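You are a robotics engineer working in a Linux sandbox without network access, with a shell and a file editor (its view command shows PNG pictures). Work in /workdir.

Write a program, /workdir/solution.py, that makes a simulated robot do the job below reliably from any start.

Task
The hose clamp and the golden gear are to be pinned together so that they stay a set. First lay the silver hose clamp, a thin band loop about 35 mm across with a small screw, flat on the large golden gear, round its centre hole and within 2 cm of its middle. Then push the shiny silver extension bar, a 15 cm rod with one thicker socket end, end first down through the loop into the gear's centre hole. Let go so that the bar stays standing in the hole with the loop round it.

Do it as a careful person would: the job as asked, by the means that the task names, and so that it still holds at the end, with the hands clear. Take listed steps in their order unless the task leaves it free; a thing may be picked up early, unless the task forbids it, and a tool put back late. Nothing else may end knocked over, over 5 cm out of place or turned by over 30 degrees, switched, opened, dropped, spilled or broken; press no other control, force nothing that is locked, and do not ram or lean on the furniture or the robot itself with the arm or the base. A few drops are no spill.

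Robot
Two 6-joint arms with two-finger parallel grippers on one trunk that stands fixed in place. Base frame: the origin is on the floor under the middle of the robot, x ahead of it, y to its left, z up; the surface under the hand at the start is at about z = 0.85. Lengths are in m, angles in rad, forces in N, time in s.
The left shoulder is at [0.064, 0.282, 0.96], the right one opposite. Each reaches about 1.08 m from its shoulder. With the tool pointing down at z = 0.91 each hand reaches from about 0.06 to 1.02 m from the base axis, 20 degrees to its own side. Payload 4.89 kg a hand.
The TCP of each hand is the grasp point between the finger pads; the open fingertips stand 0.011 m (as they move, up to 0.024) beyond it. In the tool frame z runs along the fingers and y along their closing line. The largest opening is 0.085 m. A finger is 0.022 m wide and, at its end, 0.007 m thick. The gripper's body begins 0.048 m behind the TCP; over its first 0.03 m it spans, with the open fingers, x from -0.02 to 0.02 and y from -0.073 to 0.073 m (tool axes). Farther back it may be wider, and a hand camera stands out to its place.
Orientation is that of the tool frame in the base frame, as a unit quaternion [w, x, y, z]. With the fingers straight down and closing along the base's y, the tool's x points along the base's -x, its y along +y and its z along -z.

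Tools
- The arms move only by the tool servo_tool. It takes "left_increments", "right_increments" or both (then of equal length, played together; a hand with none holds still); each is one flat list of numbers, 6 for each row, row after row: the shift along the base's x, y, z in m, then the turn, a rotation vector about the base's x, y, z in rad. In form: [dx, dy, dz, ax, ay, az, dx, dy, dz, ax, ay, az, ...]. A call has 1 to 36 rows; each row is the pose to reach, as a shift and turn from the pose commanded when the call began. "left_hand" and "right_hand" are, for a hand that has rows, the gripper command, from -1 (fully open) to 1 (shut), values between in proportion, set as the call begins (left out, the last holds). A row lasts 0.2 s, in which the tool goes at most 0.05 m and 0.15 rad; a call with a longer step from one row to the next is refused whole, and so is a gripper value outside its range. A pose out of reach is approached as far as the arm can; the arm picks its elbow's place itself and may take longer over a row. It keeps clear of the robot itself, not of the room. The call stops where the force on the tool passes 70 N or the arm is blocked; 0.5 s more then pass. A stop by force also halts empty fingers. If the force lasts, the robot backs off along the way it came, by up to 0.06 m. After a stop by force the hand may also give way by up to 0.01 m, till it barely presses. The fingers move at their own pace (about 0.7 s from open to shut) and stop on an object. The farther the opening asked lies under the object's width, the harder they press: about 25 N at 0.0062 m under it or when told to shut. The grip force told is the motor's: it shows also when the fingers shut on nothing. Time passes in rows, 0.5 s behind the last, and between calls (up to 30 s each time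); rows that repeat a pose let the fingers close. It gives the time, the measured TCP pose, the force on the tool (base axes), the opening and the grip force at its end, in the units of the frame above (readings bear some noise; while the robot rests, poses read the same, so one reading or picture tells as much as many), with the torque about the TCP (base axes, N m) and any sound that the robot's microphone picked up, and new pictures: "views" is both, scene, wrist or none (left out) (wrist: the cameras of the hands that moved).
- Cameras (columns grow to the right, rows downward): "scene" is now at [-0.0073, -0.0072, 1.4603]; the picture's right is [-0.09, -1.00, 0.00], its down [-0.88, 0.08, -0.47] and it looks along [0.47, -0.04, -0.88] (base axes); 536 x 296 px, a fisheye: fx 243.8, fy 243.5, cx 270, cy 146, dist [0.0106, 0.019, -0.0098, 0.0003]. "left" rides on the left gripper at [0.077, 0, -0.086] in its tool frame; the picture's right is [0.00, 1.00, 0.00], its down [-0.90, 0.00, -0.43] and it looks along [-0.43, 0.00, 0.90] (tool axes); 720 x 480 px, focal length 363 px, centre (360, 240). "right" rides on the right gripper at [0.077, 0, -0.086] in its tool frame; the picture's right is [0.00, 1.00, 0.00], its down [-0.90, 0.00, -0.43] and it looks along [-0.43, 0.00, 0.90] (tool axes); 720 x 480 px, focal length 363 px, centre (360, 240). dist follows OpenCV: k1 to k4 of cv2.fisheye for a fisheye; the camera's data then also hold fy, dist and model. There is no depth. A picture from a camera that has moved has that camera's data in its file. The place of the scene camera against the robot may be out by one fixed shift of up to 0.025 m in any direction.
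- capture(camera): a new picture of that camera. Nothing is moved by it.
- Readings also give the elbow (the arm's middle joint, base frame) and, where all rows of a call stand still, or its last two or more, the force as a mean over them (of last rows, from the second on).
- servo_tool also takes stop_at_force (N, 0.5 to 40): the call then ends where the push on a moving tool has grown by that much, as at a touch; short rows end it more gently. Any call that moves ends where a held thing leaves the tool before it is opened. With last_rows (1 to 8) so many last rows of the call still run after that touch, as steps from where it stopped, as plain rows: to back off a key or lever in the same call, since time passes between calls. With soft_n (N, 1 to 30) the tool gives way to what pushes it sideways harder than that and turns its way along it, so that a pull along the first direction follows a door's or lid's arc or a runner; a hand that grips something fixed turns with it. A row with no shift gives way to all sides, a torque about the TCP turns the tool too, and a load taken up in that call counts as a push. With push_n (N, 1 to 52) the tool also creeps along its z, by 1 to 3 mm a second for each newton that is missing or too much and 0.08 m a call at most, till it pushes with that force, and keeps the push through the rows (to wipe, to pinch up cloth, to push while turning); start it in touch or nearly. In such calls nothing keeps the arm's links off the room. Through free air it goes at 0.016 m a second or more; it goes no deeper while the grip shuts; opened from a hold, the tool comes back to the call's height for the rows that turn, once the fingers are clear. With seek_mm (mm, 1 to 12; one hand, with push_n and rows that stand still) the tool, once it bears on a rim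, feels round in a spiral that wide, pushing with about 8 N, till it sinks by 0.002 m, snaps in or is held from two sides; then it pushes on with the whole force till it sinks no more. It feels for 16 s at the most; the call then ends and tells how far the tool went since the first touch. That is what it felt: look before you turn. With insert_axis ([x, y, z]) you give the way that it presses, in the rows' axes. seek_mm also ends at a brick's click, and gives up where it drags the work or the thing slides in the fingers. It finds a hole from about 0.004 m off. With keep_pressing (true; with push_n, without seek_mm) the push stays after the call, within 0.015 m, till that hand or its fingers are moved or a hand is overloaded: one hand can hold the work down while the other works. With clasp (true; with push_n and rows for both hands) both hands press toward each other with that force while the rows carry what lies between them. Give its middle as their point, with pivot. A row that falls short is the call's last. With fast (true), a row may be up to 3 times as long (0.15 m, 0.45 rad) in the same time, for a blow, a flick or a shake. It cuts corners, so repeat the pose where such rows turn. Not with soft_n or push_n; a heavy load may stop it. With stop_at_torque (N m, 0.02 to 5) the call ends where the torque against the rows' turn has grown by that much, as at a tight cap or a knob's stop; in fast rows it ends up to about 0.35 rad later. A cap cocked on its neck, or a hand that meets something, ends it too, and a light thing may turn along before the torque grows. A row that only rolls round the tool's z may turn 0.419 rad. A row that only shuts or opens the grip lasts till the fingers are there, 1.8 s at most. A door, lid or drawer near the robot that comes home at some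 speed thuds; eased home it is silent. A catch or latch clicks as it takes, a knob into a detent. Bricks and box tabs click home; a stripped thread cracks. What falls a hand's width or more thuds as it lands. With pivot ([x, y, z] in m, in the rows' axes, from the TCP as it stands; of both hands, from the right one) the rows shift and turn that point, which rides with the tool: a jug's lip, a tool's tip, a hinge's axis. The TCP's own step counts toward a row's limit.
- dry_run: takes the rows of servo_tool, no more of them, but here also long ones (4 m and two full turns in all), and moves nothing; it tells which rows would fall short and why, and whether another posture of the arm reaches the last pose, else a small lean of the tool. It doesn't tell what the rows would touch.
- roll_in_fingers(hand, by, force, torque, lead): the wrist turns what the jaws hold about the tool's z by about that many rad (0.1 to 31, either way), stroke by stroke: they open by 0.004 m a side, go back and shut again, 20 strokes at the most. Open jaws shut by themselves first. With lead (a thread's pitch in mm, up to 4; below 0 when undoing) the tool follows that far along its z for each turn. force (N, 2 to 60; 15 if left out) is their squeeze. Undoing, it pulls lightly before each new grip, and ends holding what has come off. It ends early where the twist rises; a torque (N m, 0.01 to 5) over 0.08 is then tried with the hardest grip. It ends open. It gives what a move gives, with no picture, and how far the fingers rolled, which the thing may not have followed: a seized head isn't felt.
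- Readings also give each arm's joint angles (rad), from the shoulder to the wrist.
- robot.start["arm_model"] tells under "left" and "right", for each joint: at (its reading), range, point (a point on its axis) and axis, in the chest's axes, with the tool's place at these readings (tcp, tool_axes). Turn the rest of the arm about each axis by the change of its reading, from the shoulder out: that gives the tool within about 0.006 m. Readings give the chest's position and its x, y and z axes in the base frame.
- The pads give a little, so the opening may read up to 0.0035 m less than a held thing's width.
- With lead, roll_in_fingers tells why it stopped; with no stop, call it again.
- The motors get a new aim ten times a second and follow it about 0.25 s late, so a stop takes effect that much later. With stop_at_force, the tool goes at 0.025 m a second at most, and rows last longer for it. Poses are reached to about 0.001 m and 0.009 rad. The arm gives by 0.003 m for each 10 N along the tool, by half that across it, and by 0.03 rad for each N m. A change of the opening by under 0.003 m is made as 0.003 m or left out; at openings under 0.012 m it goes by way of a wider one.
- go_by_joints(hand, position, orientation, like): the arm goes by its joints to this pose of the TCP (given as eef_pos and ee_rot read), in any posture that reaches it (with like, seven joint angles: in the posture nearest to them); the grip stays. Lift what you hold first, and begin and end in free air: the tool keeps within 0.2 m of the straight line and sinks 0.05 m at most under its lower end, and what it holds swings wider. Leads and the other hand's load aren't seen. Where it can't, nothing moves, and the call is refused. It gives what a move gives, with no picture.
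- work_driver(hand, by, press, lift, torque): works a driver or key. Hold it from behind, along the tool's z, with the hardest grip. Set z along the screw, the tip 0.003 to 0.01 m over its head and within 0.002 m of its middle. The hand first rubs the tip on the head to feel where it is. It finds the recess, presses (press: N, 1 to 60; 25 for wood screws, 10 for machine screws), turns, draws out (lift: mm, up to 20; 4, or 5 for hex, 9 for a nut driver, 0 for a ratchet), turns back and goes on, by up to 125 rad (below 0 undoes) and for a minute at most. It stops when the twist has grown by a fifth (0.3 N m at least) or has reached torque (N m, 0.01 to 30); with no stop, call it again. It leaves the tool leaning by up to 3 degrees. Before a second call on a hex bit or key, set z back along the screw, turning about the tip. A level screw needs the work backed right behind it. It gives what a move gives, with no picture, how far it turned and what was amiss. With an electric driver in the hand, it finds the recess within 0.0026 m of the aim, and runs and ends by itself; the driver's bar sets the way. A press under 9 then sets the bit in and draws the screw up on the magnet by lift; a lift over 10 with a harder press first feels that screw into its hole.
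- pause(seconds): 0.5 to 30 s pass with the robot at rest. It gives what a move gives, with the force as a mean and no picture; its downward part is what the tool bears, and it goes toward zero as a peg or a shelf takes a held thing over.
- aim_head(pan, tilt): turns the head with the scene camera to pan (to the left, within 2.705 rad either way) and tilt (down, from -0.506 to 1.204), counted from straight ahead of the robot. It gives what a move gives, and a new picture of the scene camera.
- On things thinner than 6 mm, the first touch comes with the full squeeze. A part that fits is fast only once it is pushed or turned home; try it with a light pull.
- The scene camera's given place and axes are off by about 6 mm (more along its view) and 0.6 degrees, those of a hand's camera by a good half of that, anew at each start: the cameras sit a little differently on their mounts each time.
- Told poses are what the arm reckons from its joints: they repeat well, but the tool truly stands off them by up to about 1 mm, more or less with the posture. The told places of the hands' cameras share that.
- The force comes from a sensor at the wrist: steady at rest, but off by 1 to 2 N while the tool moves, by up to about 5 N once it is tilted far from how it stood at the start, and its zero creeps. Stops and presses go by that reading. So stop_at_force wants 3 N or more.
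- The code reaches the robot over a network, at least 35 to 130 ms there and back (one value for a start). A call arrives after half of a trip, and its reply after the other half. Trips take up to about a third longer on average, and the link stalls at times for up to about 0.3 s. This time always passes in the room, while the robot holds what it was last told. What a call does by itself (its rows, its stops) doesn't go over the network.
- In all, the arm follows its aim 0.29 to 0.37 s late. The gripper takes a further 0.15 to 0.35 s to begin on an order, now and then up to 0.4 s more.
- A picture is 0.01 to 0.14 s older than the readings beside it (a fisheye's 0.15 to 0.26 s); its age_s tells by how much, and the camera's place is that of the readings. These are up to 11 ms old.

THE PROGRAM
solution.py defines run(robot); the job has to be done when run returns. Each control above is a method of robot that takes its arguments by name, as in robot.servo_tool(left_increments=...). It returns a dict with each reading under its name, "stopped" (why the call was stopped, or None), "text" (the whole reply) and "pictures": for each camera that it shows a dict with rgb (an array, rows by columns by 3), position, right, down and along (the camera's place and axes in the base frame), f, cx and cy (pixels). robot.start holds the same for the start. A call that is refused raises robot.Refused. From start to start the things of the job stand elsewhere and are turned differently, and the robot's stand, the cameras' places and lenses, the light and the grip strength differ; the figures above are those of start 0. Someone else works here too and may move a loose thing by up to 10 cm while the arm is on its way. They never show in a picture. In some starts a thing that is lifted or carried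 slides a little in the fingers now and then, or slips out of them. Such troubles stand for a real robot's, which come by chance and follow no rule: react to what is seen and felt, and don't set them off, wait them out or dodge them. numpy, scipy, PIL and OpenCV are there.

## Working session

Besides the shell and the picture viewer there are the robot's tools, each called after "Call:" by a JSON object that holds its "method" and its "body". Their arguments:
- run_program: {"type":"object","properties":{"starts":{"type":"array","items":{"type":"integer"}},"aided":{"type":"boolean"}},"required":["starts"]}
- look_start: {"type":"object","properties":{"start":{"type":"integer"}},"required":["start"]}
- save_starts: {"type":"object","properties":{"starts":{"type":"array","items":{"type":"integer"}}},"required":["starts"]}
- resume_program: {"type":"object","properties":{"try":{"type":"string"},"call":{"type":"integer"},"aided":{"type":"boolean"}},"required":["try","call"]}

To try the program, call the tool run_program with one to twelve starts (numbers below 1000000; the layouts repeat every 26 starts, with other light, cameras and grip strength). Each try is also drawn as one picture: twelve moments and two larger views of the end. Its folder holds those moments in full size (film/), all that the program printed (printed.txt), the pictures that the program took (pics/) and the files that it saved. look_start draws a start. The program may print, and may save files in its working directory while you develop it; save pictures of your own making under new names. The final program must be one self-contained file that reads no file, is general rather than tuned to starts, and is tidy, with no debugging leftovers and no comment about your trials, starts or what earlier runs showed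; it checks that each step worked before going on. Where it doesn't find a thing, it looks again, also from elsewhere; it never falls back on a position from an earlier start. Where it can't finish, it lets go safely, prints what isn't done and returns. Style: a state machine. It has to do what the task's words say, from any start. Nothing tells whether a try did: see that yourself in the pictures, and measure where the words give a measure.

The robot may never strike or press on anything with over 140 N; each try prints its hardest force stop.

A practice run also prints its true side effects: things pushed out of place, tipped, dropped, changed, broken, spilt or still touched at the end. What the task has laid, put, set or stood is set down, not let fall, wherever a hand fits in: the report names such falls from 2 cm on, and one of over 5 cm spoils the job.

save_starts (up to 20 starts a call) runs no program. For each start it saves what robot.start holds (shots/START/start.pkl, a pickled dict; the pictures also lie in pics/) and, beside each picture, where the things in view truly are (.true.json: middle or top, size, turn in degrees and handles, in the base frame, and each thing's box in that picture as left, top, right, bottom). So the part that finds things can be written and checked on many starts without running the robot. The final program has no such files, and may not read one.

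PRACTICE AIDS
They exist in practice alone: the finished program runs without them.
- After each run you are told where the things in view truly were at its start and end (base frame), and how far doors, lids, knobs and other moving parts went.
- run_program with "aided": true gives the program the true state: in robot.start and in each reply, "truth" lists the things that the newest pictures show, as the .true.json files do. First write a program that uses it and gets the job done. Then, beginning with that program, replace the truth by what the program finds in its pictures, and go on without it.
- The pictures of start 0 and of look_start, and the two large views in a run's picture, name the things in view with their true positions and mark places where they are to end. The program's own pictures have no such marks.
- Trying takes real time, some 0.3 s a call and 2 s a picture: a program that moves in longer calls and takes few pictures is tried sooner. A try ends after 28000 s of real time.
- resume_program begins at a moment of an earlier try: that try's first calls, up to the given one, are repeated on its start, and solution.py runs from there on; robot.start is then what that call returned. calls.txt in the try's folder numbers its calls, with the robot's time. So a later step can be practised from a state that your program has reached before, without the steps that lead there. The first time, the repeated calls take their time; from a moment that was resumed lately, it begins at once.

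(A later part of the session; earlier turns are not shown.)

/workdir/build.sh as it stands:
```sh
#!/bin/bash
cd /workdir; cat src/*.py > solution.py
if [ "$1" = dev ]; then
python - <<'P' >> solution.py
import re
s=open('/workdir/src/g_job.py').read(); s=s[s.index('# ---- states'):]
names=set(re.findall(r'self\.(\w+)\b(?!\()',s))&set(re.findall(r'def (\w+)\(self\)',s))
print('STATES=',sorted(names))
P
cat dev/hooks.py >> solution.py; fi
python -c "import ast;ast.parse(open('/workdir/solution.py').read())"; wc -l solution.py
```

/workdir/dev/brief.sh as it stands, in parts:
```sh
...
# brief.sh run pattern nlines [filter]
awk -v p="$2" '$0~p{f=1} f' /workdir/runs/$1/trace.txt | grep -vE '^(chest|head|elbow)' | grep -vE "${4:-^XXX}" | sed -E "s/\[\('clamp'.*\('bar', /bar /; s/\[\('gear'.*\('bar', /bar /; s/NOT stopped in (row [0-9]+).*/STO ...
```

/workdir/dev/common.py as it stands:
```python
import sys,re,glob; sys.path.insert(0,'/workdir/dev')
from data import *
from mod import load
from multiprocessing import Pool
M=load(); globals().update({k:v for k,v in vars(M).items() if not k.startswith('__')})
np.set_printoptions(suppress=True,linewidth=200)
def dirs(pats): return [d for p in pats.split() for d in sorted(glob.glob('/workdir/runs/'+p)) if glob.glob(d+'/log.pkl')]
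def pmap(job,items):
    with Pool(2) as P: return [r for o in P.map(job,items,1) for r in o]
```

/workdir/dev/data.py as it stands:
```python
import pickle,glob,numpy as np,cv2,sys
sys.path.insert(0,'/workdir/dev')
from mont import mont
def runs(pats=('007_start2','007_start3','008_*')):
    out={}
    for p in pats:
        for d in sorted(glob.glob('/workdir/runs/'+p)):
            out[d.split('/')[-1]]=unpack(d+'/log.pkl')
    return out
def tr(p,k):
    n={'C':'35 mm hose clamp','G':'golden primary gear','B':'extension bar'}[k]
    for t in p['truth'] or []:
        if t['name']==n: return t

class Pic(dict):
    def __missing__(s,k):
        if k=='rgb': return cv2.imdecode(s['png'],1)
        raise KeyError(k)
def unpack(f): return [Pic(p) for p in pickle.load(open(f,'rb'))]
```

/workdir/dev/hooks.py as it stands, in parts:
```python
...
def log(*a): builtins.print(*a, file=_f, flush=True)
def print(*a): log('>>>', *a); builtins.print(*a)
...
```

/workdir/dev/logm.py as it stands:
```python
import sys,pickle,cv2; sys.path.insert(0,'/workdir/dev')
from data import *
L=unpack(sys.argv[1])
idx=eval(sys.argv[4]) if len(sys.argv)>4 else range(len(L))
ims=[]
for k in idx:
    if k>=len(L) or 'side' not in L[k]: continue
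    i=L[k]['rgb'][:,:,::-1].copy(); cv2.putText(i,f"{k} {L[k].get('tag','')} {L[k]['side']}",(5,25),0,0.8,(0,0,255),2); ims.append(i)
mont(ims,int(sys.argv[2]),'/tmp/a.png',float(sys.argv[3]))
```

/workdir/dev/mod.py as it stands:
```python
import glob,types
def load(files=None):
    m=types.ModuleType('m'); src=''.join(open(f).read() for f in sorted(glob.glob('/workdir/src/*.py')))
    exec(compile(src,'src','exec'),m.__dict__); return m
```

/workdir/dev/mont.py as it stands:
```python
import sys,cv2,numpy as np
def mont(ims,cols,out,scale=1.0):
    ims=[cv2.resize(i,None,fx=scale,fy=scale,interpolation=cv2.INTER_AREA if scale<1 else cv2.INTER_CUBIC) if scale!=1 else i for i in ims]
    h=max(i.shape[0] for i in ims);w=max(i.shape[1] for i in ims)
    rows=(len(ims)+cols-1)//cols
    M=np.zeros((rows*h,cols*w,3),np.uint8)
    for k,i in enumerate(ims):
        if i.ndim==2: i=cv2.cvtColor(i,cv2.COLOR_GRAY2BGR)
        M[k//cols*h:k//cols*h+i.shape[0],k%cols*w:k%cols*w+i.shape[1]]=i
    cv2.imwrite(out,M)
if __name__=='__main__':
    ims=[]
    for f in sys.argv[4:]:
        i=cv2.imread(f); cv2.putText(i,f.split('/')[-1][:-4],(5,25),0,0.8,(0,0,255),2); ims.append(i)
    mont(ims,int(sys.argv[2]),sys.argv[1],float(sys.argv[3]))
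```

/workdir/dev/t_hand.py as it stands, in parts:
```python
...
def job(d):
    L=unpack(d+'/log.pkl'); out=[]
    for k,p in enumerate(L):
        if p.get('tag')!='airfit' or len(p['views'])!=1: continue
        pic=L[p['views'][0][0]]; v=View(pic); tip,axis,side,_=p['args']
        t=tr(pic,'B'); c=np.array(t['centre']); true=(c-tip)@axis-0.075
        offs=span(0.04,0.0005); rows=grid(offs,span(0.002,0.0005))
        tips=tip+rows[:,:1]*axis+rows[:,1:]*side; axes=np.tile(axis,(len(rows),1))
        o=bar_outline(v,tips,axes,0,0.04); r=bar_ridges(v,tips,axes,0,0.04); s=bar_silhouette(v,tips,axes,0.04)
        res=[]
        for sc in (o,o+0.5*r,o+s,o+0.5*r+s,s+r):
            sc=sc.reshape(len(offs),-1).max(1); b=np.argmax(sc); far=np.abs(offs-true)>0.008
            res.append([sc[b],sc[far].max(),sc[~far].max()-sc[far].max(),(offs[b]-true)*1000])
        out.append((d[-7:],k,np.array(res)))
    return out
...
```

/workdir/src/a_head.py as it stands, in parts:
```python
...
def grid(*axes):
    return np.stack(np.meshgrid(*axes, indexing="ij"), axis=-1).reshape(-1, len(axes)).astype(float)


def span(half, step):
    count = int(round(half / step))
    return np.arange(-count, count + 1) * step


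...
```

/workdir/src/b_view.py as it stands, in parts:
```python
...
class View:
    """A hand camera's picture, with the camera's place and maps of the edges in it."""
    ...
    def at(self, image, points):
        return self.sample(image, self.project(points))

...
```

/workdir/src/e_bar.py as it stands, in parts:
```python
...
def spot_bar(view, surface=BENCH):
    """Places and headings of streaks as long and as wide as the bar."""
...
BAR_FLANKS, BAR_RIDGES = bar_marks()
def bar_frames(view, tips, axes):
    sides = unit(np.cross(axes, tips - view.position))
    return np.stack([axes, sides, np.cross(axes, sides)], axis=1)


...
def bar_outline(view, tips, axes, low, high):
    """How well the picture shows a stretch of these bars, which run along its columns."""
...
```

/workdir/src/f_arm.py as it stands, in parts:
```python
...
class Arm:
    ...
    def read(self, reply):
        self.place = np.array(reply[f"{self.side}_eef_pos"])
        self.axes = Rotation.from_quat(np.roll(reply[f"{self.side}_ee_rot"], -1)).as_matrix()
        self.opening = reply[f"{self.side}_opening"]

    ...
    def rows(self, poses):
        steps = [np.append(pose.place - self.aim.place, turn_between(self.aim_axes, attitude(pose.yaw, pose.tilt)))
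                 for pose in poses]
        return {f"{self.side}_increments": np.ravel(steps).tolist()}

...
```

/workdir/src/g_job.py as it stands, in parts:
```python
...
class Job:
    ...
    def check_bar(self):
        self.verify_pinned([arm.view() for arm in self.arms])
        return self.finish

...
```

Call:
{"method": "run_program", "body": {"starts": [8,12,22,3,24,21,43,46,28,32,35,42], "aided": true}}

```text
start 8: the program ran to its end; ended at 270 s after 155 calls; force stops 0; side effects: none; picture: runs/015_start8/film.png
truly, at the start (base frame, m): 35 mm hose clamp middle [0.673, 0.268, 0.854], turned 120.0 degrees; golden primary gear middle [0.598, -0.103, 0.86], turned -146.0 degrees; extension bar middle [0.65, -0.287, 0.859], turned 14.0 degrees; M6 x 25 flange bolt middle [0.896, -0.388, 0.857], turned 147.0 degrees; M6 x 42 flange bolt middle [0.979, -0.354, 0.857], turned 63.0 degrees; M4 x 10 pan screw middle [0.991, -0.355, 0.855], turned -89.0 degrees; steel oil cup middle [0.8, -0.66, 0.873], turned -90.0 degrees; M6 x 25 flange bolt middle [1.0, -0.334, 0.857], turned -86.0 degrees; sealing washer middle [1.004, -0.312, 0.853], turned -90.0 degrees; M6 x 18 socket screw middle [1.017, -0.352, 0.857], turned 93.0 degrees; M10 x 105 head bolt middle [0.972, -0.159, 0.86], turned -77.0 degrees; long pickup cable middle [1.027, -0.337, 0.859]; M5 x 15 flange bolt middle [0.996, -0.188, 0.857], turned -178.0 degrees; M10 x 105 head bolt middle [1.011, -0.195, 0.86], turned -92.0 degrees
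truly, at the end (base frame, m): 35 mm hose clamp middle [0.595, -0.1, 0.875], turned 120.0 degrees; golden primary gear middle [0.598, -0.103, 0.86], turned -146.0 degrees; extension bar middle [0.597, -0.103, 0.925], turned 172.0 degrees
truly, parts that move: oil pump gear turns from 0 (shut) to 360 (open) degrees: -0 at the start, -0 to -0 on the way, -0 at the end
turn_bar: the load slipped out of the fingers
turn_bar: the load slipped out of the fingers
Done: the bar stands in the gear's hole with the clamp round it.

start 12: the program ran to its end; ended at 165 s after 94 calls; force stops 0; side effects: none; picture: runs/015_start12/film.png
truly, at the start (base frame, m): 35 mm hose clamp middle [0.601, 0.188, 0.854], turned 35.0 degrees; golden primary gear middle [0.711, -0.008, 0.86], turned -131.0 degrees; extension bar middle [0.723, -0.288, 0.859], turned 41.0 degrees; M6 x 25 flange bolt middle [0.846, -0.338, 0.857], turned 147.0 degrees; black wire connector middle [0.903, 0.043, 0.858], turned -141.0 degrees; M10 x 105 head bolt middle [0.904, 0.024, 0.86], turned -129.0 degrees
truly, at the end (base frame, m): 35 mm hose clamp middle [0.713, -0.006, 0.875], turned 36.0 degrees; golden primary gear middle [0.711, -0.008, 0.86], turned -131.0 degrees; extension bar middle [0.709, -0.011, 0.925], turned -136.0 degrees; steel oil cup middle [0.75, -0.61, 0.873], turned -90.0 degrees
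truly, parts that move: oil pump gear turns from 0 (shut) to 360 (open) degrees: -0 at the start, -0 to -0 on the way, -0 at the end
Done: the bar stands in the gear's hole with the clamp round it.

start 22: the program ran to its end; ended at 320 s after 172 calls; force stops 0; side effects: none; picture: runs/015_start22/film.png
truly, at the start (base frame, m): 35 mm hose clamp middle [0.529, 0.307, 0.854], turned -38.0 degrees; golden primary gear middle [0.56, 0.054, 0.86], turned -13.0 degrees; extension bar middle [0.689, -0.147, 0.859], turned -129.0 degrees; brass cable eye middle [0.954, 0.198, 0.87], turned 107.0 degrees; thin black lead middle [0.958, 0.214, 0.857]; M10 x 105 head bolt middle [0.904, 0.024, 0.86], turned -129.0 degrees; M10 x 105 head bolt middle [0.922, -0.109, 0.86], turned -77.0 degrees; black wire connector middle [0.903, 0.043, 0.858], turned -141.0 degrees
truly, at the end (base frame, m): 35 mm hose clamp middle [0.562, 0.054, 0.875], turned -30.0 degrees; golden primary gear middle [0.56, 0.054, 0.86], turned -13.0 degrees; extension bar middle [0.558, 0.052, 0.925], turned -138.0 degrees; steel oil cup middle [0.75, -0.61, 0.873], turned -90.0 degrees
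truly, parts that move: oil pump gear turns from 0 (shut) to 360 (open) degrees: -0 at the start, -0 to -0 on the way, -0 at the end
take_bar: the bar is not held where it should be
turn_bar: the load slipped out of the fingers
take_bar: the load slipped out of the fingers
Done: the bar stands in the gear's hole with the clamp round it.

start 3: the program ran to its end; ended at 231 s after 124 calls; force stops 0; side effects: none; picture: runs/015_start3/film.png
truly, at the start (base frame, m): 35 mm hose clamp middle [0.793, 0.178, 0.854], turned -75.0 degrees; golden primary gear middle [0.607, -0.15, 0.86], turned 139.0 degrees; extension bar middle [0.665, -0.047, 0.859], turned -172.0 degrees
truly, at the end (base frame, m): 35 mm hose clamp middle [0.607, -0.153, 0.875], turned -76.0 degrees; golden primary gear middle [0.607, -0.15, 0.86], turned 139.0 degrees; extension bar middle [0.606, -0.151, 0.925], turned -141.0 degrees
truly, parts that move: oil pump gear turns from 0 (shut) to 360 (open) degrees: -0 at the start, -0 to -0 on the way, -0 at the end
take_bar: the load slipped out of the fingers
Done: the bar stands in the gear's hole with the clamp round it.

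start 24: the program ran to its end; ended at 199 s after 113 calls; force stops 0; side effects: none; picture: runs/015_start24/film.png
truly, at the start (base frame, m): 35 mm hose clamp middle [0.57, 0.138, 0.854], turned -2.0 degrees; golden primary gear middle [0.534, 0.006, 0.86], turned -146.0 degrees; extension bar middle [0.551, -0.211, 0.859], turned 128.0 degrees
truly, at the end (base frame, m): 35 mm hose clamp middle [0.536, 0.007, 0.875], turned -2.0 degrees; golden primary gear middle [0.534, 0.006, 0.86], turned -146.0 degrees; extension bar middle [0.534, 0.008, 0.925], turned 89.0 degrees; steel oil cup middle [0.7, -0.71, 0.873], turned -90.0 degrees
truly, parts that move: oil pump gear turns from 0 (shut) to 360 (open) degrees: -0 at the start, -0 to -0 on the way, -0 at the end
take_bar: the fingers did not shut on the right width
Done: the bar stands in the gear's hole with the clamp round it.

start 21: the program ran to its end; ended at 163 s after 94 calls; force stops 0; side effects: none; picture: runs/015_start21/film.png
truly, at the start (base frame, m): 35 mm hose clamp middle [0.54, 0.026, 0.854], turned 31.0 degrees; golden primary gear middle [0.609, -0.274, 0.86], turned -177.0 degrees; extension bar middle [0.669, -0.173, 0.859], turned 158.0 degrees; M6 x 25 flange bolt middle [0.846, -0.438, 0.857], turned 147.0 degrees; steel oil cup middle [0.75, -0.71, 0.873], turned -90.0 degrees; M6 x 42 flange bolt middle [0.929, -0.404, 0.857], turned 63.0 degrees; M4 x 10 pan screw middle [0.941, -0.405, 0.855], turned -89.0 degrees; M6 x 25 flange bolt middle [0.95, -0.384, 0.857], turned -86.0 degrees; M6 x 18 socket screw middle [0.967, -0.402, 0.857], turned 93.0 degrees; sealing washer middle [0.954, -0.362, 0.853], turned -90.0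 degrees; long pickup cable middle [0.977, -0.387, 0.859]
truly, at the end (base frame, m): 35 mm hose clamp middle [0.611, -0.273, 0.875], turned 31.0 degrees; golden primary gear middle [0.609, -0.274, 0.86], turned -177.0 degrees; extension bar middle [0.608, -0.275, 0.925], turned -150.0 degrees
truly, parts that move: oil pump gear turns from 0 (shut) to 360 (open) degrees: -0 at the start, -0 to -0 on the way, -0 at the end
Done: the bar stands in the gear's hole with the clamp round it.

start 43: the program ran to its end; ended at 160 s after 93 calls; force stops 0; side effects: none; picture: runs/015_start43/film.png
truly, at the start (base frame, m): 35 mm hose clamp middle [0.633, 0.295, 0.854], turned 126.0 degrees; golden primary gear middle [0.698, 0.018, 0.86], turned -134.0 degrees; extension bar middle [0.579, -0.167, 0.859], turned -131.0 degrees; M10 x 105 head bolt middle [0.872, -0.159, 0.86], turned -77.0 degrees; M10 x 105 head bolt middle [0.879, -0.113, 0.86], turned -77.0 degrees; M10 x 105 head bolt middle [0.854, -0.026, 0.86], turned -129.0 degrees; M5 x 15 flange bolt middle [0.896, -0.188, 0.857], turned -178.0 degrees; black wire connector middle [0.853, -0.007, 0.858], turned -141.0 degrees; M6 x 51 flange bolt middle [0.894, -0.109, 0.857], turned -63.0 degrees; M6 x 22 flange bolt middle [0.89, -0.073, 0.857], turned -153.0 degrees; M10 x 105 head bolt middle [0.911, -0.195, 0.86], turned -92.0 degrees; M6 x 34 flange bolt middle [0.899, -0.098, 0.857], turned -60.0 degrees; M10 x 100 head bolt middle [0.899, -0.069, 0.864], turned -50.0 degrees; M6 x 36 flange bolt middle [0.908, -0.095, 0.857], turned -56.0 degrees; oil pump gear middle [0.943, -0.201, 0.89], turned to -0.0 degrees (shut 0.0, open 360.0); M10 x 27 flange bolt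 middle [0.923, -0.141, 0.861], turned 97.0 degrees
truly, at the end (base frame, m): 35 mm hose clamp middle [0.697, 0.021, 0.875], turned 127.0 degrees; golden primary gear middle [0.698, 0.018, 0.86], turned -134.0 degrees; extension bar middle [0.698, 0.016, 0.925], turned -128.0 degrees; steel oil cup middle [0.7, -0.66, 0.873], turned -90.0 degrees
truly, parts that move: oil pump gear turns from 0 (shut) to 360 (open) degrees: -0 at the start, -0 to -0 on the way, -0 at the end
Done: the bar stands in the gear's hole with the clamp round it.

start 46: the program ran to its end; ended at 167 s after 94 calls; force stops 0; side effects: none; picture: runs/015_start46/film.png
truly, at the start (base frame, m): 35 mm hose clamp middle [0.611, 0.374, 0.854], turned 117.0 degrees; golden primary gear middle [0.624, -0.048, 0.86], turned -96.0 degrees; extension bar middle [0.722, -0.171, 0.859], turned 14.0 degrees; M6 x 25 flange bolt middle [0.846, -0.338, 0.857], turned 147.0 degrees
truly, at the end (base frame, m): 35 mm hose clamp middle [0.622, -0.045, 0.875], turned 116.0 degrees; golden primary gear middle [0.624, -0.048, 0.86], turned -96.0 degrees; extension bar middle [0.623, -0.049, 0.925], turned -134.0 degrees; steel oil cup middle [0.75, -0.61, 0.873], turned -90.0 degrees
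truly, parts that move: oil pump gear turns from 0 (shut) to 360 (open) degrees: -0 at the start, -0 to -0 on the way, -0 at the end
Done: the bar stands in the gear's hole with the clamp round it.

start 28: the program ran to its end; ended at 156 s after 91 calls; force stops 0; side effects: none; picture: runs/015_start28/film.png
truly, at the start (base frame, m): 35 mm hose clamp middle [0.754, 0.026, 0.854], turned -70.0 degrees; golden primary gear middle [0.645, 0.19, 0.86], turned 177.0 degrees; extension bar middle [0.656, 0.008, 0.859], turned -123.0 degrees
truly, at the end (base frame, m): 35 mm hose clamp middle [0.646, 0.187, 0.875], turned -70.0 degrees; golden primary gear middle [0.645, 0.19, 0.86], turned 177.0 degrees; extension bar middle [0.642, 0.19, 0.925], turned 152.0 degrees
truly, parts that move: oil pump gear turns from 0 (shut) to 360 (open) degrees: -0 at the start, -0 to -0 on the way, -0 at the end
Done: the bar stands in the gear's hole with the clamp round it.

start 32: the program ran to its end; ended at 157 s after 92 calls; force stops 0; side effects: none; picture: runs/015_start32/film.png
truly, at the start (base frame, m): 35 mm hose clamp middle [0.692, 0.283, 0.854], turned 64.0 degrees; golden primary gear middle [0.52, 0.153, 0.86], turned 35.0 degrees; extension bar middle [0.611, -0.135, 0.859], turned -43.0 degrees; M10 x 105 head bolt middle [0.854, 0.024, 0.86], turned -129.0 degrees; M10 x 105 head bolt middle [0.872, -0.108, 0.86], turned -77.0 degrees; M10 x 105 head bolt middle [0.879, -0.063, 0.86], turned -77.0 degrees; black wire connector middle [0.853, 0.043, 0.858], turned -141.0 degrees; M6 x 22 flange bolt middle [0.89, -0.023, 0.857], turned -153.0 degrees; M5 x 15 flange bolt middle [0.896, -0.138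, 0.857], turned -178.0 degrees; M6 x 51 flange bolt middle [0.894, -0.059, 0.857], turned -63.0 degrees; brass cable eye middle [0.904, 0.198, 0.87], turned 107.0 degrees; thin black lead middle [0.908, 0.214, 0.857]; M6 x 34 flange bolt middle [0.899, -0.048, 0.857], turned -60.0 degrees; M10 x 100 head bolt middle [0.899, -0.018, 0.864], turned -50.0 degrees; M10 x 105 head bolt middle [0.911, -0.145, 0.86], turned -92.0 degrees; M6 x 36 flange bolt middle [0.908, -0.044, 0.857], turned -56.0 degrees
truly, at the end (base frame, m): 35 mm hose clamp middle [0.521, 0.158, 0.875], turned 63.0 degrees; golden primary gear middle [0.52, 0.153, 0.86], turned 35.0 degrees; extension bar middle [0.518, 0.152, 0.925], turned -118.0 degrees; steel oil cup middle [0.7, -0.61, 0.873], turned -90.0 degrees
truly, parts that move: oil pump gear turns from 0 (shut) to 360 (open) degrees: -0 at the start, -0 to -0 on the way, -0 at the end
Done: the bar stands in the gear's hole with the clamp round it.

start 35: the program ran to its end; ended at 164 s after 96 calls; force stops 0; side effects: none; picture: runs/015_start35/film.png
truly, at the start (base frame, m): 35 mm hose clamp middle [0.745, -0.018, 0.854], turned -96.0 degrees; golden primary gear middle [0.633, -0.174, 0.86], turned 163.0 degrees; extension bar middle [0.769, -0.139, 0.859], turned 118.0 degrees; M6 x 25 flange bolt middle [0.896, -0.438, 0.857], turned 147.0 degrees; steel oil cup middle [0.8, -0.71, 0.873], turned -90.0 degrees
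truly, at the end (base frame, m): 35 mm hose clamp middle [0.632, -0.177, 0.875], turned -96.0 degrees; golden primary gear middle [0.633, -0.174, 0.86], turned 163.0 degrees; extension bar middle [0.632, -0.175, 0.925], turned -144.0 degrees
truly, parts that move: oil pump gear turns from 0 (shut) to 360 (open) degrees: -0 at the start, -0 to -0 on the way, -0 at the end
Done: the bar stands in the gear's hole with the clamp round it.

start 42: the program ran to its end; ended at 208 s after 121 calls; force stops 0; side effects: none; picture: runs/015_start42/film.png
truly, at the start (base frame, m): 35 mm hose clamp middle [0.641, 0.104, 0.854], turned 67.0 degrees; golden primary gear middle [0.682, -0.137, 0.86], turned 97.0 degrees; extension bar middle [0.562, -0.185, 0.859], turned 131.0 degrees; M6 x 25 flange bolt middle [0.846, -0.338, 0.857], turned 147.0 degrees; steel oil cup middle [0.75, -0.61, 0.873], turned -90.0 degrees
truly, at the end (base frame, m): 35 mm hose clamp middle [0.684, -0.135, 0.875], turned 67.0 degrees; golden primary gear middle [0.682, -0.137, 0.86], turned 97.0 degrees; extension bar middle [0.681, -0.138, 0.925], turned -140.0 degrees; steel oil cup middle [0.75, -0.61, 0.873], turned -90.0 degrees
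truly, parts that move: oil pump gear turns from 0 (shut) to 360 (open) degrees: -0 at the start, -0 to -0 on the way, -0 at the end
take_bar: the bar is not held where it should be
Done: the bar stands in the gear's hole with the clamp round it.
```

```bash
cd /workdir; for s in 22 42; do grep -B12 -A1 "not held" runs/015_start$s/trace.txt | grep -vE 'reaches' | sed -E "s/\[\('clamp'.*\('bar', /bar /; s/\[\('gear'.*\('bar', /bar /; s/NOT stopped in (row [0-9]+).*/STOP \1/; s/ +/ /g" | cut -c1-130; echo; done
cat > dev/margins.py <<'P'
import glob,re,sys,collections,numpy as np
D=collections.defaultdict(list)
for d in [d for p in sys.argv[1].split() for d in sorted(glob.glob('/workdir/runs/'+p))]:
    try: L=open(d+'/trace.txt').read().split('\n')
    except: continue
    st=''
    for l in L:
        if l.startswith('=='): st=l.split()[1]
        m=re.match(r' +(fit_gear|refit_gear|fit_clamp_on_bench|fit_clamp_on_gear|fit_lying_bar|fit_bar_in_air|socket_evidence|spot_standing_bar) [\(\[]?(-?[\d.]+)',l)
        if m: D[st,m[1]].append((float(m[2]),d[-11:]))
for k,v in sorted(D.items()):
    v.sort(); print(k,len(v),'low',v[:3],'med',v[len(v)//2][0])
P
python dev/margins.py '015*'
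```

```text
== take_bar t=106 cpu=12
 r 16 [ 0.6939 -0.1434 0.9456] -2.26 -0.61 err [0.4 0.3 0.6] open 0.0328 F [0.3, 0.9, -0.5] 
 pic 21 right bar [0.689, -0.147, 0.859], -129.0, 0)]
 fit_lying_bar (0.70 [ 0.6909 -0.1479 0.8556] 231)
 r 3 [ 0.6939 -0.1434 0.8976] -2.26 -0.61 err [-0.4 0. 0.1] open 0.0328 F [0.2, 1.4, -0.2] 
 r 16 [ 0.6939 -0.1434 0.8676] -2.26 -0.61 err [0.6 0.5 8. ] open 0.0328 F [0.4, 1.5, 0.2] 3.0 STOP row 14
 r 2 [ 0.6939 -0.1434 0.8776] -2.26 -0.61 err [ 0.6 0.3 -0.3] open 0.0328 F [0.2, 1.1, -0.9] 
 r 5 [ 0.6939 -0.1434 0.8776] -2.26 -0.61 err [0.7 0.3 0.6] open 0.0096 F [0.3, 1.6, 1.8] 
 r 3 [ 0.6939 -0.1434 0.9206] -2.26 -0.61 err [ 0.2 0.4 -0.2] open 0.0096 F [0.1, 1.2, -1.9] 
 pic 22 right bar [0.74, -0.086, 0.901], -129.0, 6)]
 fit_bar_in_air [0.298 [ 0.7511 -0.0693 0.9011] [-0.633 -0.774 -0.0187]]
>>> take_bar: the bar is not held where it should be
== recover t=120 cpu=12

== take_bar t=111 cpu=12
 r 16 [ 0.5646 -0.1894 0.9456] 2.27 -0.61 err [ 0.4 -0.2 0.2] open 0.0333 F [-0.3, 1.0, 0.9] 
 pic 21 right bar [0.562, -0.185, 0.859], 131.0, 0)]
 fit_lying_bar (0.65 [ 0.5627 -0.1877 0.8556] 130)
 r 3 [ 0.5646 -0.1894 0.8976] 2.27 -0.61 err [0.6 0. 0. ] open 0.0333 F [-0.2, 1.3, 0.6] 
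 r 16 [ 0.5646 -0.1894 0.8676] 2.27 -0.61 err [0.6 0.6 7.6] open 0.0333 F [-1.2, 1.2, 1.7] 3.0 STOP row 14
 r 2 [ 0.5646 -0.1894 0.8772] 2.27 -0.61 err [ 0.7 0.6 -0.1] open 0.0333 F [-1.2, 1.5, 0.5] 
 r 5 [ 0.5646 -0.1894 0.8772] 2.27 -0.61 err [0.7 0.6 0.2] open 0.0112 F [-1.1, 1.1, 1.5] 
 r 3 [ 0.5646 -0.1894 0.9206] 2.27 -0.61 err [0.3 0.5 0.2] open 0.0112 F [-1.2, 0.7, -1.0] 
 pic 22 right bar [0.596, -0.225, 0.896], 130.0, 9)]
 fit_bar_in_air [0.251 [ 0.6368 -0.2744 0.9032] [-0.6466 0.7624 -0.0233]]
>>> take_bar: the bar is not held where it should be
== recover t=125 cpu=13

('align_bar', 'fit_bar_in_air') 25 low [(0.551, '015_start42'), (0.555, '015_start21'), (0.584, '015_start43')] med 0.746
('align_bar', 'fit_clamp_on_gear') 25 low [(0.49, '/015_start3'), (0.54, '/015_start3'), (0.54, '015_start21')] med 0.67
('align_bar', 'refit_gear') 50 low [(0.17, '015_start21'), (0.19, '015_start28'), (0.2, '015_start21')] med 0.33
('calibrate', 'fit_gear') 120 low [(0.08, '015_start21'), (0.35, '/015_start8'), (0.36, '/015_start3')] med 0.47
('check_bar', 'fit_bar_in_air') 12 low [(0.533, '015_start24'), (0.555, '015_start12'), (0.603, '015_start43')] med 0.687
('check_bar', 'fit_clamp_on_gear') 24 low [(0.3, '/015_start3'), (0.31, '/015_start8'), (0.41, '015_start22')] med 0.57
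('check_bar', 'refit_gear') 24 low [(0.18, '/015_start8'), (0.18, '015_start21'), (0.2, '/015_start3')] med 0.25
('find_bar', 'fit_lying_bar') 42 low [(0.34, '/015_start3'), (0.35, '/015_start3'), (0.35, '/015_start3')] med 0.55
('find_bar', 'socket_evidence') 62 low [(-5.609, '015_start46'), (-4.595, '015_start12'), (-4.345, '/015_start8')] med 4.003
('find_clamp', 'fit_clamp_on_bench') 12 low [(0.64, '015_start12'), (0.66, '/015_start3'), (0.7, '015_start22')] med 0.74
('find_gear', 'fit_gear') 12 low [(0.47, '015_start12'), (0.47, '015_start46'), (0.49, '015_start32')] med 0.54
('insert_bar', 'refit_gear') 12 low [(0.18, '015_start21'), (0.19, '015_start28'), (0.2, '015_start12')] med 0.26
('inspect_gear', 'fit_clamp_on_gear') 32 low [(0.11, '/015_start3'), (0.14, '/015_start8'), (0.17, '015_start46')] med 0.83
('inspect_gear', 'fit_gear') 44 low [(0.44, '015_start12'), (0.45, '015_start12'), (0.45, '015_start32')] med 0.55
('inspect_gear', 'refit_gear') 32 low [(0.44, '015_start12'), (0.45, '015_start32'), (0.46, '015_start12')] med 0.55
('lay_clamp', 'refit_gear') 12 low [(0.24, '/015_start3'), (0.24, '015_start12'), (0.25, '015_start21')] med 0.26
('survey', 'fit_lying_bar') 14 low [(0.35, '/015_start8'), (0.39, '/015_start3'), (0.41, '015_start22')] med 0.56
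('survey', 'refit_gear') 4 low [(0.07, '/015_start8'), (0.08, '/015_start8'), (0.45, '/015_start8')] med 0.45
('survey', 'socket_evidence') 21 low [(-4.208, '015_start22'), (-3.819, '015_start42'), (-3.679, '/015_start8')] med 4.126
('survey', 'spot_standing_bar') 2 low [(0.1, '/015_start8'), (0.11, '/015_start8')] med 0.11
('take_bar', 'fit_bar_in_air') 17 low [(0.251, '015_start42'), (0.298, '015_start22'), (0.323, '015_start12')] med 0.563
('take_bar', 'fit_lying_bar') 20 low [(0.51, '015_start35'), (0.56, '015_start24'), (0.57, '/015_start3')] med 0.65
('take_clamp', 'fit_clamp_on_bench') 12 low [(0.55, '/015_start3'), (0.55, '015_start12'), (0.58, '015_start22')] med 0.65
```

View /workdir/runs/015_start42/film.png

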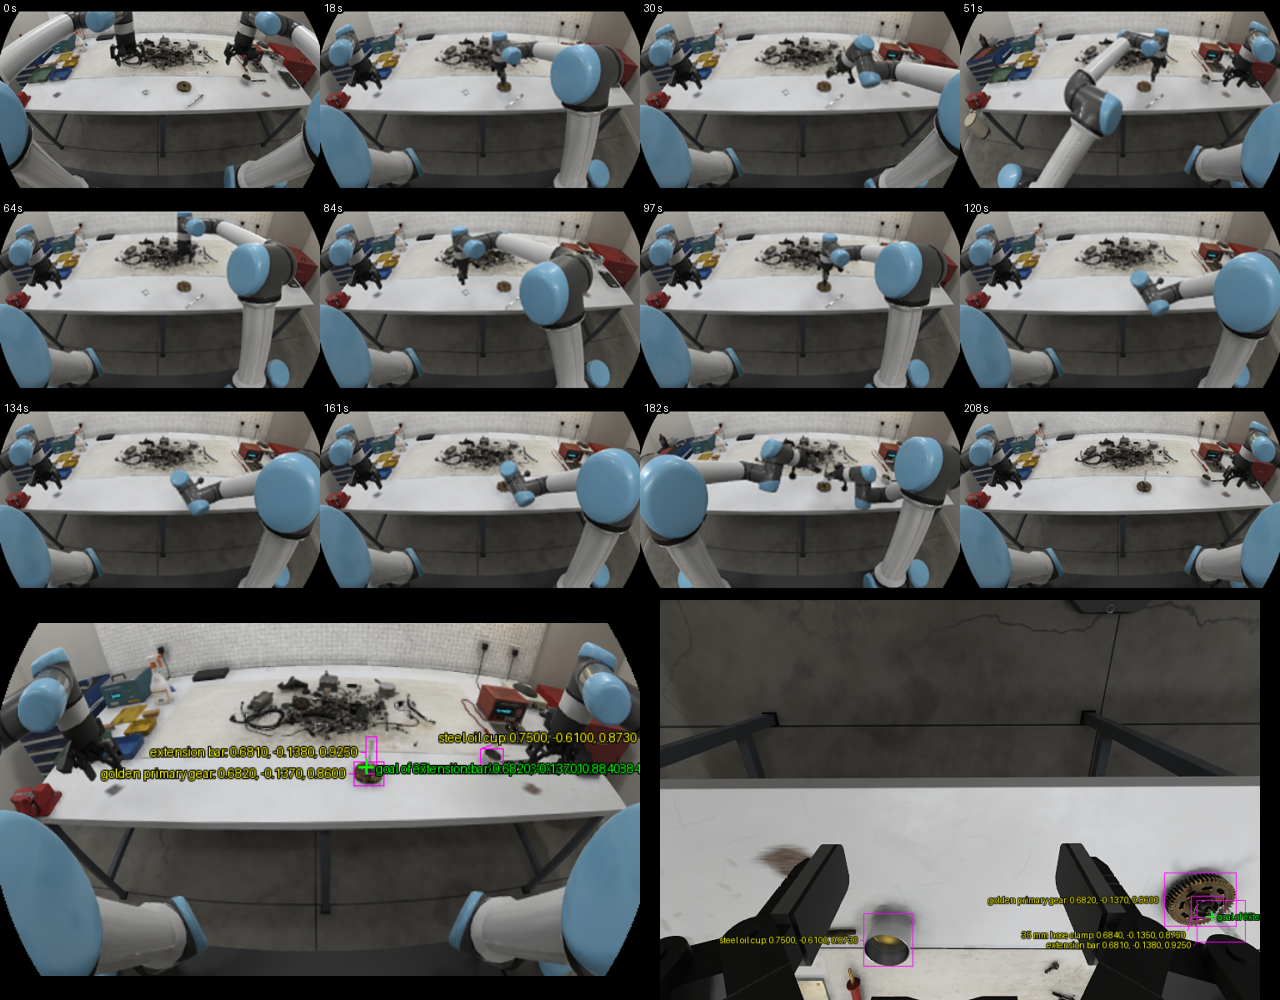

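```bash
cd /workdir; cat > /tmp/v.py <<'P'
import sys; sys.path.insert(0,'/workdir/dev')
from data import *
ims=[]
for d,k in (('015_start22',22),('015_start42',22),('015_start12',22),('015_start43',22)):
    L=unpack('/workdir/runs/'+d+'/log.pkl'); i=L[k]['rgb'][:,:,::-1].copy(); cv2.putText(i,f"{d} {L[k]['tag']}",(5,25),0,0.8,(0,0,255),2); ims.append(i)
mont(ims,2,'/tmp/a.png',0.85)
P
python /tmp/v.py; cat dev/t_hand.py; grep -h -B1 -A0 "" /dev/null; for f in runs/01[1-5]*/trace.txt; do awk '/^== /{s=$2} s=="take_bar" && /^   [lr] 5 /{print $(NF-4)}' $f | head -1; done | sort | uniq -c
```

```text
from common import *
def job(d):
    L=unpack(d+'/log.pkl'); out=[]
    for k,p in enumerate(L):
        if p.get('tag')!='airfit' or len(p['views'])!=1: continue
        pic=L[p['views'][0][0]]; v=View(pic); tip,axis,side,_=p['args']
        t=tr(pic,'B'); c=np.array(t['centre']); true=(c-tip)@axis-0.075
        offs=span(0.04,0.0005); rows=grid(offs,span(0.002,0.0005))
        tips=tip+rows[:,:1]*axis+rows[:,1:]*side; axes=np.tile(axis,(len(rows),1))
        o=bar_outline(v,tips,axes,0,0.04); r=bar_ridges(v,tips,axes,0,0.04); s=bar_silhouette(v,tips,axes,0.04)
        res=[]
        for sc in (o,o+0.5*r,o+s,o+0.5*r+s,s+r):
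            sc=sc.reshape(len(offs),-1).max(1); b=np.argmax(sc); far=np.abs(offs-true)>0.008
            res.append([sc[b],sc[far].max(),sc[~far].max()-sc[far].max(),(offs[b]-true)*1000])
        out.append((d[-7:],k,np.array(res)))
    return out
if __name__=='__main__':
    R=pmap(job,dirs(sys.argv[1])); A=np.array([r[2] for r in R]); print(len(A))
    for i in range(A.shape[1]): print(i,'min',A[:,i].min(0).round(2),'max',A[:,i].max(0).round(2),'med',np.median(A[:,i],0).round(2))
      8 0.0
      1 0.0096
      1 0.0106
      3 0.0107
      1 0.0108
      1 0.011
      7 0.0111
     30 0.0112
```

View /tmp/a.png

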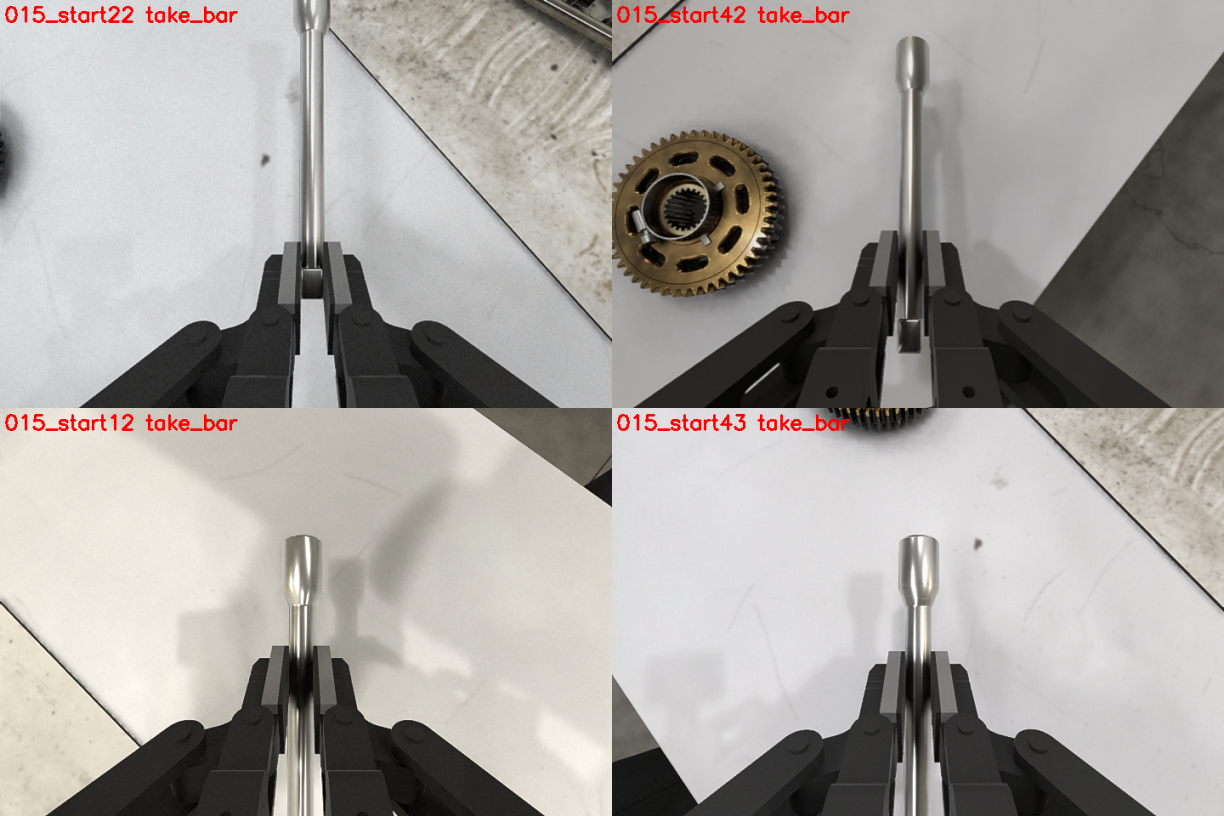

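```bash
cd /workdir; cat > dev/t_hand2.py <<'P'
from common import *
def job(d):
    L=unpack(d+'/log.pkl'); out=[]
    for k,p in enumerate(L):
        if p.get('tag')!='airfit' or len(p['views'])!=1: continue
        pic=L[p['views'][0][0]]; v=View(pic); tip,axis,side,_=p['args']
        t=tr(pic,'B')
        if not t: continue
        c=np.array(t['centre']); true=(c-tip)@axis-0.075
        offs=np.arange(-0.09,0.0351,0.0005); rows=grid(offs,span(0.002,0.0005))
        tips=tip+rows[:,:1]*axis+rows[:,1:]*side; axes=np.tile(axis,(len(rows),1))
        o=bar_outline(v,tips,axes,0,0.04).reshape(len(offs),-1).max(1)
        o2=bar_outline(v,tips,axes,0,0.05).reshape(len(offs),-1).max(1)
        # shaft beyond the tip: marks 0.04..0.06 placed from 0.028 to 0.008 beyond
        fl=BAR_FLANKS[(BAR_FLANKS[:,0]>=0.04)&(BAR_FLANKS[:,0]<=0.06)]
        t2=tips-0.068*axis; fr=bar_frames(v,t2,axes); rw=np.sign(fl[:,1]*(fr[0,1]@v.axes[0]))
        by=sum(v.at(im,t2[:,None]+fl[rw==s,:3]@fr).mean(1) for im,s in zip(v.flanks,(-1,1))).reshape(len(offs),-1).max(1)
        near=np.abs(offs)<=0.014; b=np.flatnonzero(near)[np.argmax(o[near])]
        out.append((d[-11:],k,round(true*1000),o[near].max(),o[~near&(offs<-0.04)].max(),o[~near&(offs>=-0.04)].max(),by[b],offs[np.argmax(o)]*1000,offs[np.argmax(o-np.maximum(by,0))]*1000))
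    return out
R=pmap(job,dirs('011* 012* 013* 014* 015*')); print(len(R))
bad=[r for r in R if abs(r[2])>14]; good=[r for r in R if abs(r[2])<=14]
f=lambda r:print(r[:3],np.round(r[3:],2))
print('moved'); [f(r) for r in bad]
print('worst margins'); [f(r) for r in sorted(good,key=lambda r:r[3]-max(r[4],r[5]))[:8]]
print('highest beyond'); [f(r) for r in sorted(good,key=lambda r:-r[6])[:5]]
P
python dev/t_hand2.py
```

```text
94
moved
('013_start14', 23, -51) [  0.07   0.21   0.24   0.25 -38.   -38.  ]
('015_start22', 23, -80) [  0.08   0.54   0.16   0.6  -78.   -78.  ]
('015_start42', 23, -53) [  0.04   0.25   0.22  -0.09 -42.   -42.  ]
worst margins
('012_start12', 35, 1) [0.25 0.06 0.17 0.05 0.5  0.5 ]
('/012_start8', 39, 0) [0.22 0.06 0.14 0.06 0.5  0.5 ]
('/012_start8', 61, 0) [0.22 0.05 0.13 0.05 1.   1.  ]
('012_start12', 41, 1) [0.28 0.06 0.18 0.05 0.5  0.5 ]
('/012_start8', 55, 0) [0.24 0.06 0.13 0.05 0.5  0.5 ]
('/012_start8', 73, 1) [0.24 0.06 0.13 0.04 1.   1.  ]
('012_start12', 53, 1) [0.28 0.06 0.15 0.05 0.5  0.5 ]
('/012_start8', 49, 1) [0.24 0.06 0.12 0.05 0.5  1.  ]
highest beyond
('/013_start5', 31, -1) [  0.4    0.09   0.1    0.36   0.   -57.5 ]
('/012_start8', 39, 0) [0.22 0.06 0.14 0.06 0.5  0.5 ]
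('015_start12', 23, 0) [0.32 0.07 0.17 0.06 0.   0.  ]
('015_start43', 23, -1) [0.58 0.08 0.08 0.06 0.   0.  ]
('013_start25', 28, 0) [0.59 0.07 0.13 0.06 0.   0.  ]
```

```bash
cd /workdir; cat > dev/pairs.py <<'P'
import glob,re,sys
A=[];B=[]
for d in [d for p in sys.argv[1].split() for d in sorted(glob.glob('/workdir/runs/'+p))]:
    try: T=open(d+'/trace.txt').read()
    except: continue
    for m in re.finditer(r'fit_lying_bar \(([\d.-]+).*\n +fit_lying_bar \(([\d.-]+).*\n +socket_evidence (\S+)\n +socket_evidence (\S+)',T):
        a,b,c,e=map(float,m.groups()); A.append((a if c>e else b,max(c,e),d[-11:]))
    for m in re.finditer(r'== check_bar(.*?)\n(==|>>>)',T,re.S):
        s=[float(x) for x in re.findall(r'fit_clamp_on_gear \(([\d.-]+)',m[1])]
        if s: B.append((max(s),d[-11:]))
print(sorted(A)[:8]); print(sorted(A,key=lambda a:a[1])[:5]); print(sorted(B)[:8])
P
python dev/pairs.py '013_start1* 014_start0 014_start1* 015*'; ./build.sh; awk 'length>120{print FILENAME":"FNR": "length}' src/*.py
```

```text
[(0.35, 4.511, '/015_start3'), (0.55, 3.412, '/015_start3'), (0.55, 4.003, '015_start35'), (0.55, 4.777, '014_start11'), (0.56, 3.51, '/015_start3'), (0.56, 4.32, '/015_start8'), (0.56, 4.414, '014_start11'), (0.56, 4.651, '013_start11')]
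[(0.67, 3.039, '014_start10'), (0.69, 3.184, '/014_start0'), (0.71, 3.256, '/014_start0'), (0.6, 3.281, '/014_start0'), (0.55, 3.412, '/015_start3')]
[(0.48, '015_start21'), (0.57, '015_start35'), (0.59, '015_start12'), (0.59, '015_start43'), (0.6, '014_start11'), (0.62, '015_start28'), (0.63, '/015_start3'), (0.63, '013_start11')]
1170 solution.py
src/c_gear.py:50: 123
src/d_clamp.py:34: 128
src/d_clamp.py:50: 123
src/e_bar.py:35: 122
src/e_bar.py:57: 128
src/e_bar.py:64: 121
src/e_bar.py:69: 125
src/f_arm.py:95: 122
src/f_arm.py:176: 122
src/g_job.py:318: 121
```

```bash
cd /workdir; grep -n -B8 -A14 "socket_evidence 4.511" runs/015_start3/trace.txt | head -34 | sed -E "s/\[\('clamp'.*\('bar', /bar /; s/\[\('gear'.*\('bar', /bar /; s/ +/ /g" | cut -c1-130; k=$(grep -B8 "socket_evidence 4.511" runs/015_start3/trace.txt | grep pic | head -2| tail -1 | awk '{print $2}'); python dev/logm.py runs/015_start3/log.pkl 2 0.8 "[$k,$k+1]"
```

```text
157-== find_bar t=149 cpu=15
158- r 6 [ 0.7051 -0.0502 1.0904] 0.00 -0.20 err [-0.9 0.1 0.2] open 0.0851 F [0.1, 1.7, 0.3] 
159- pic 25 right bar [0.663, -0.049, 0.859], -174.0, 0)]
160- spot_bar [(0.42 [ 0.6583 -0.0447 0.8556] 9) (0.16 [0.8848 0.1793 0.8556] 36) (0.14 [ 0.8825 -0.2739 0.8556] 144)]
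161- r 17 [ 0.651 -0.0067 0.9605] 1.73 -0.10 err [-0.6 0.7 -0.2] open 0.0851 F [0.5, 0.5, 0.0] 
162- pic 26 right bar [0.663, -0.049, 0.859], -174.0, 0)]
163- fit_lying_bar (0.35 [ 0.6456 -0.054 0.8556] 7)
164- fit_lying_bar (0.58 [ 0.6624 -0.0515 0.8556] 186)
165: socket_evidence 4.511
166- socket_evidence 3.260
167- r 17 [ 0.42 -0.5 1.12] 0.00 0.00 err [-0.7 1.2 -0.2] open 0.0851 F [0.8, 1.5, -0.7] 
168- l 17 [7.6110e-01 6.0000e-04 1.0911e+00] 0.00 -0.20 err [-17.5 24. 0.1] open 0.0851 F [-0.7, -0.6, 0.0] NOT Noneow a turn abou
169-chest position: [0.0, 0.0, 0.9602]
170-chest axes: [[1.0, -0.0001, -0.0001], [0.0001, 1.0, -0.0001], [0.0001, 0.0001, 1.0]]
171-head pan, tilt: [-0.087, 0.841] 
172- pic 27 left bar [0.663, -0.049, 0.859], -174.0, 0)]
173- spot_bar [(0.52 [ 0.6565 -0.0471 0.8556] 6) (0.07 [ 0.698 -0.0475 0.8556] 24) (0.06 [ 0.6075 -0.0494 0.8556] 168)]
174- l 16 [0.42 0.5 1.12] 0.00 0.00 err [-0.5 -0.1 0.2] open 0.0851 F [0.0, -0.7, 0.1] 
175- r 17 [ 0.6512 -0.0089 1.0205] 1.68 -0.10 err [-0.1 0.8 0.1] open 0.0851 F [0.6, 0.3, -0.3] 
176- r 3 [ 0.6512 -0.0089 0.9605] 1.68 -0.10 err [-0.1 0.5 -0.7] open 0.0851 F [-0.6, 0.6, 0.7] 
177- pic 28 right bar [0.663, -0.049, 0.859], -174.0, 0)]
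178- fit_lying_bar (0.34 [ 0.6663 -0.0514 0.8556] 5)
179- fit_lying_bar (0.55 [ 0.6627 -0.0515 0.8556] 186)
```

View /tmp/a.png

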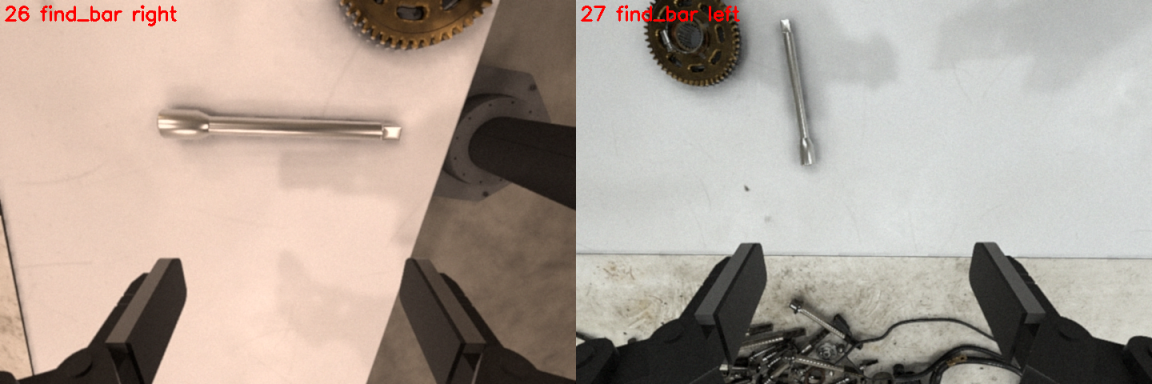

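```bash
cd /workdir; cat > dev/t_way.py <<'P'
import glob,re,sys,numpy as np
R=[]
for d in sorted(glob.glob('/workdir/runs/01[2-9]*')):
    try: T=open(d+'/trace.txt').read()
    except: continue
    for m in re.finditer(r"\('bar', \[(\S+), (\S+), (\S+)\], (\S+), \S+\).*\n(?: +spot_bar.*\n)? +fit_lying_bar \(([\d.-]+) \[.*\] (\S+)\)\n +fit_lying_bar \(([\d.-]+) \[(.*)\] (\S+)\)\n +socket_evidence (\S+)\n +socket_evidence (\S+)",T):
        x,y,z,yaw,s0,a0,s1,p,a1,e0,e1=m.groups(); p=np.array(p.split(),float)
        if np.hypot(p[0]-float(x),p[1]-float(y))>0.04 or float(z)>0.862: R.append(('false',float(s0),float(s1),float(e0),float(e1),d[-11:])); continue
        ok0=np.cos(np.radians(float(a0)-float(yaw)))>0
        R.append(('true',)+((float(s0),float(s1),float(e0),float(e1)) if ok0 else (float(s1),float(s0),float(e1),float(e0)))+(d[-11:],))
T=[r for r in R if r[0]=='true']; print(len(T),len(R)-len(T))
print('score margin',sorted(T,key=lambda r:r[1]-r[2])[:5])
print('evid margin',sorted(T,key=lambda r:r[3]-r[4])[:5])
for k in (0.01,0.02,0.04,0.08): print(k,np.sort([r[1]-r[2]+k*(r[3]-r[4]) for r in T])[:4].round(2))
print('false',sorted([r for r in R if r[0]=='false'],key=lambda r:-max(r[1:3]))[:4])
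P
python dev/t_way.py
```

```text
107 60
score margin [('true', 0.5, 0.4, 3.302, -2.712, '012_start22'), ('true', 0.52, 0.42, 4.471, -3.163, '012_start22'), ('true', 0.56, 0.45, 6.118, 3.105, '/012_start8'), ('true', 0.58, 0.46, 6.234, 3.157, '/012_start8'), ('true', 0.56, 0.44, 4.651, -4.185, '013_start11')]
evid margin [('true', 0.58, 0.35, 3.26, 4.511, '/015_start3'), ('true', 0.57, 0.37, 2.837, 2.676, '/013_start5'), ('true', 0.67, 0.43, 5.446, 4.776, '/015_start8'), ('true', 0.67, 0.44, 5.311, 4.201, '/012_start8'), ('true', 0.66, 0.46, 5.478, 3.346, '/012_start8')]
0.01 [0.14 0.15 0.16 0.18]
0.02 [0.17 0.18 0.2  0.2 ]
0.04 [0.18 0.21 0.23 0.24]
0.08 [0.13 0.21 0.29 0.32]
false [('false', 0.38, 0.42, -2.708, 3.645, '/013_start4'), ('false', 0.39, 0.41, 0.667, -0.693, '/013_start4'), ('false', 0.38, 0.4, -0.732, -0.611, '/013_start4'), ('false', 0.36, 0.31, -0.251, -0.462, '/013_start4')]
```

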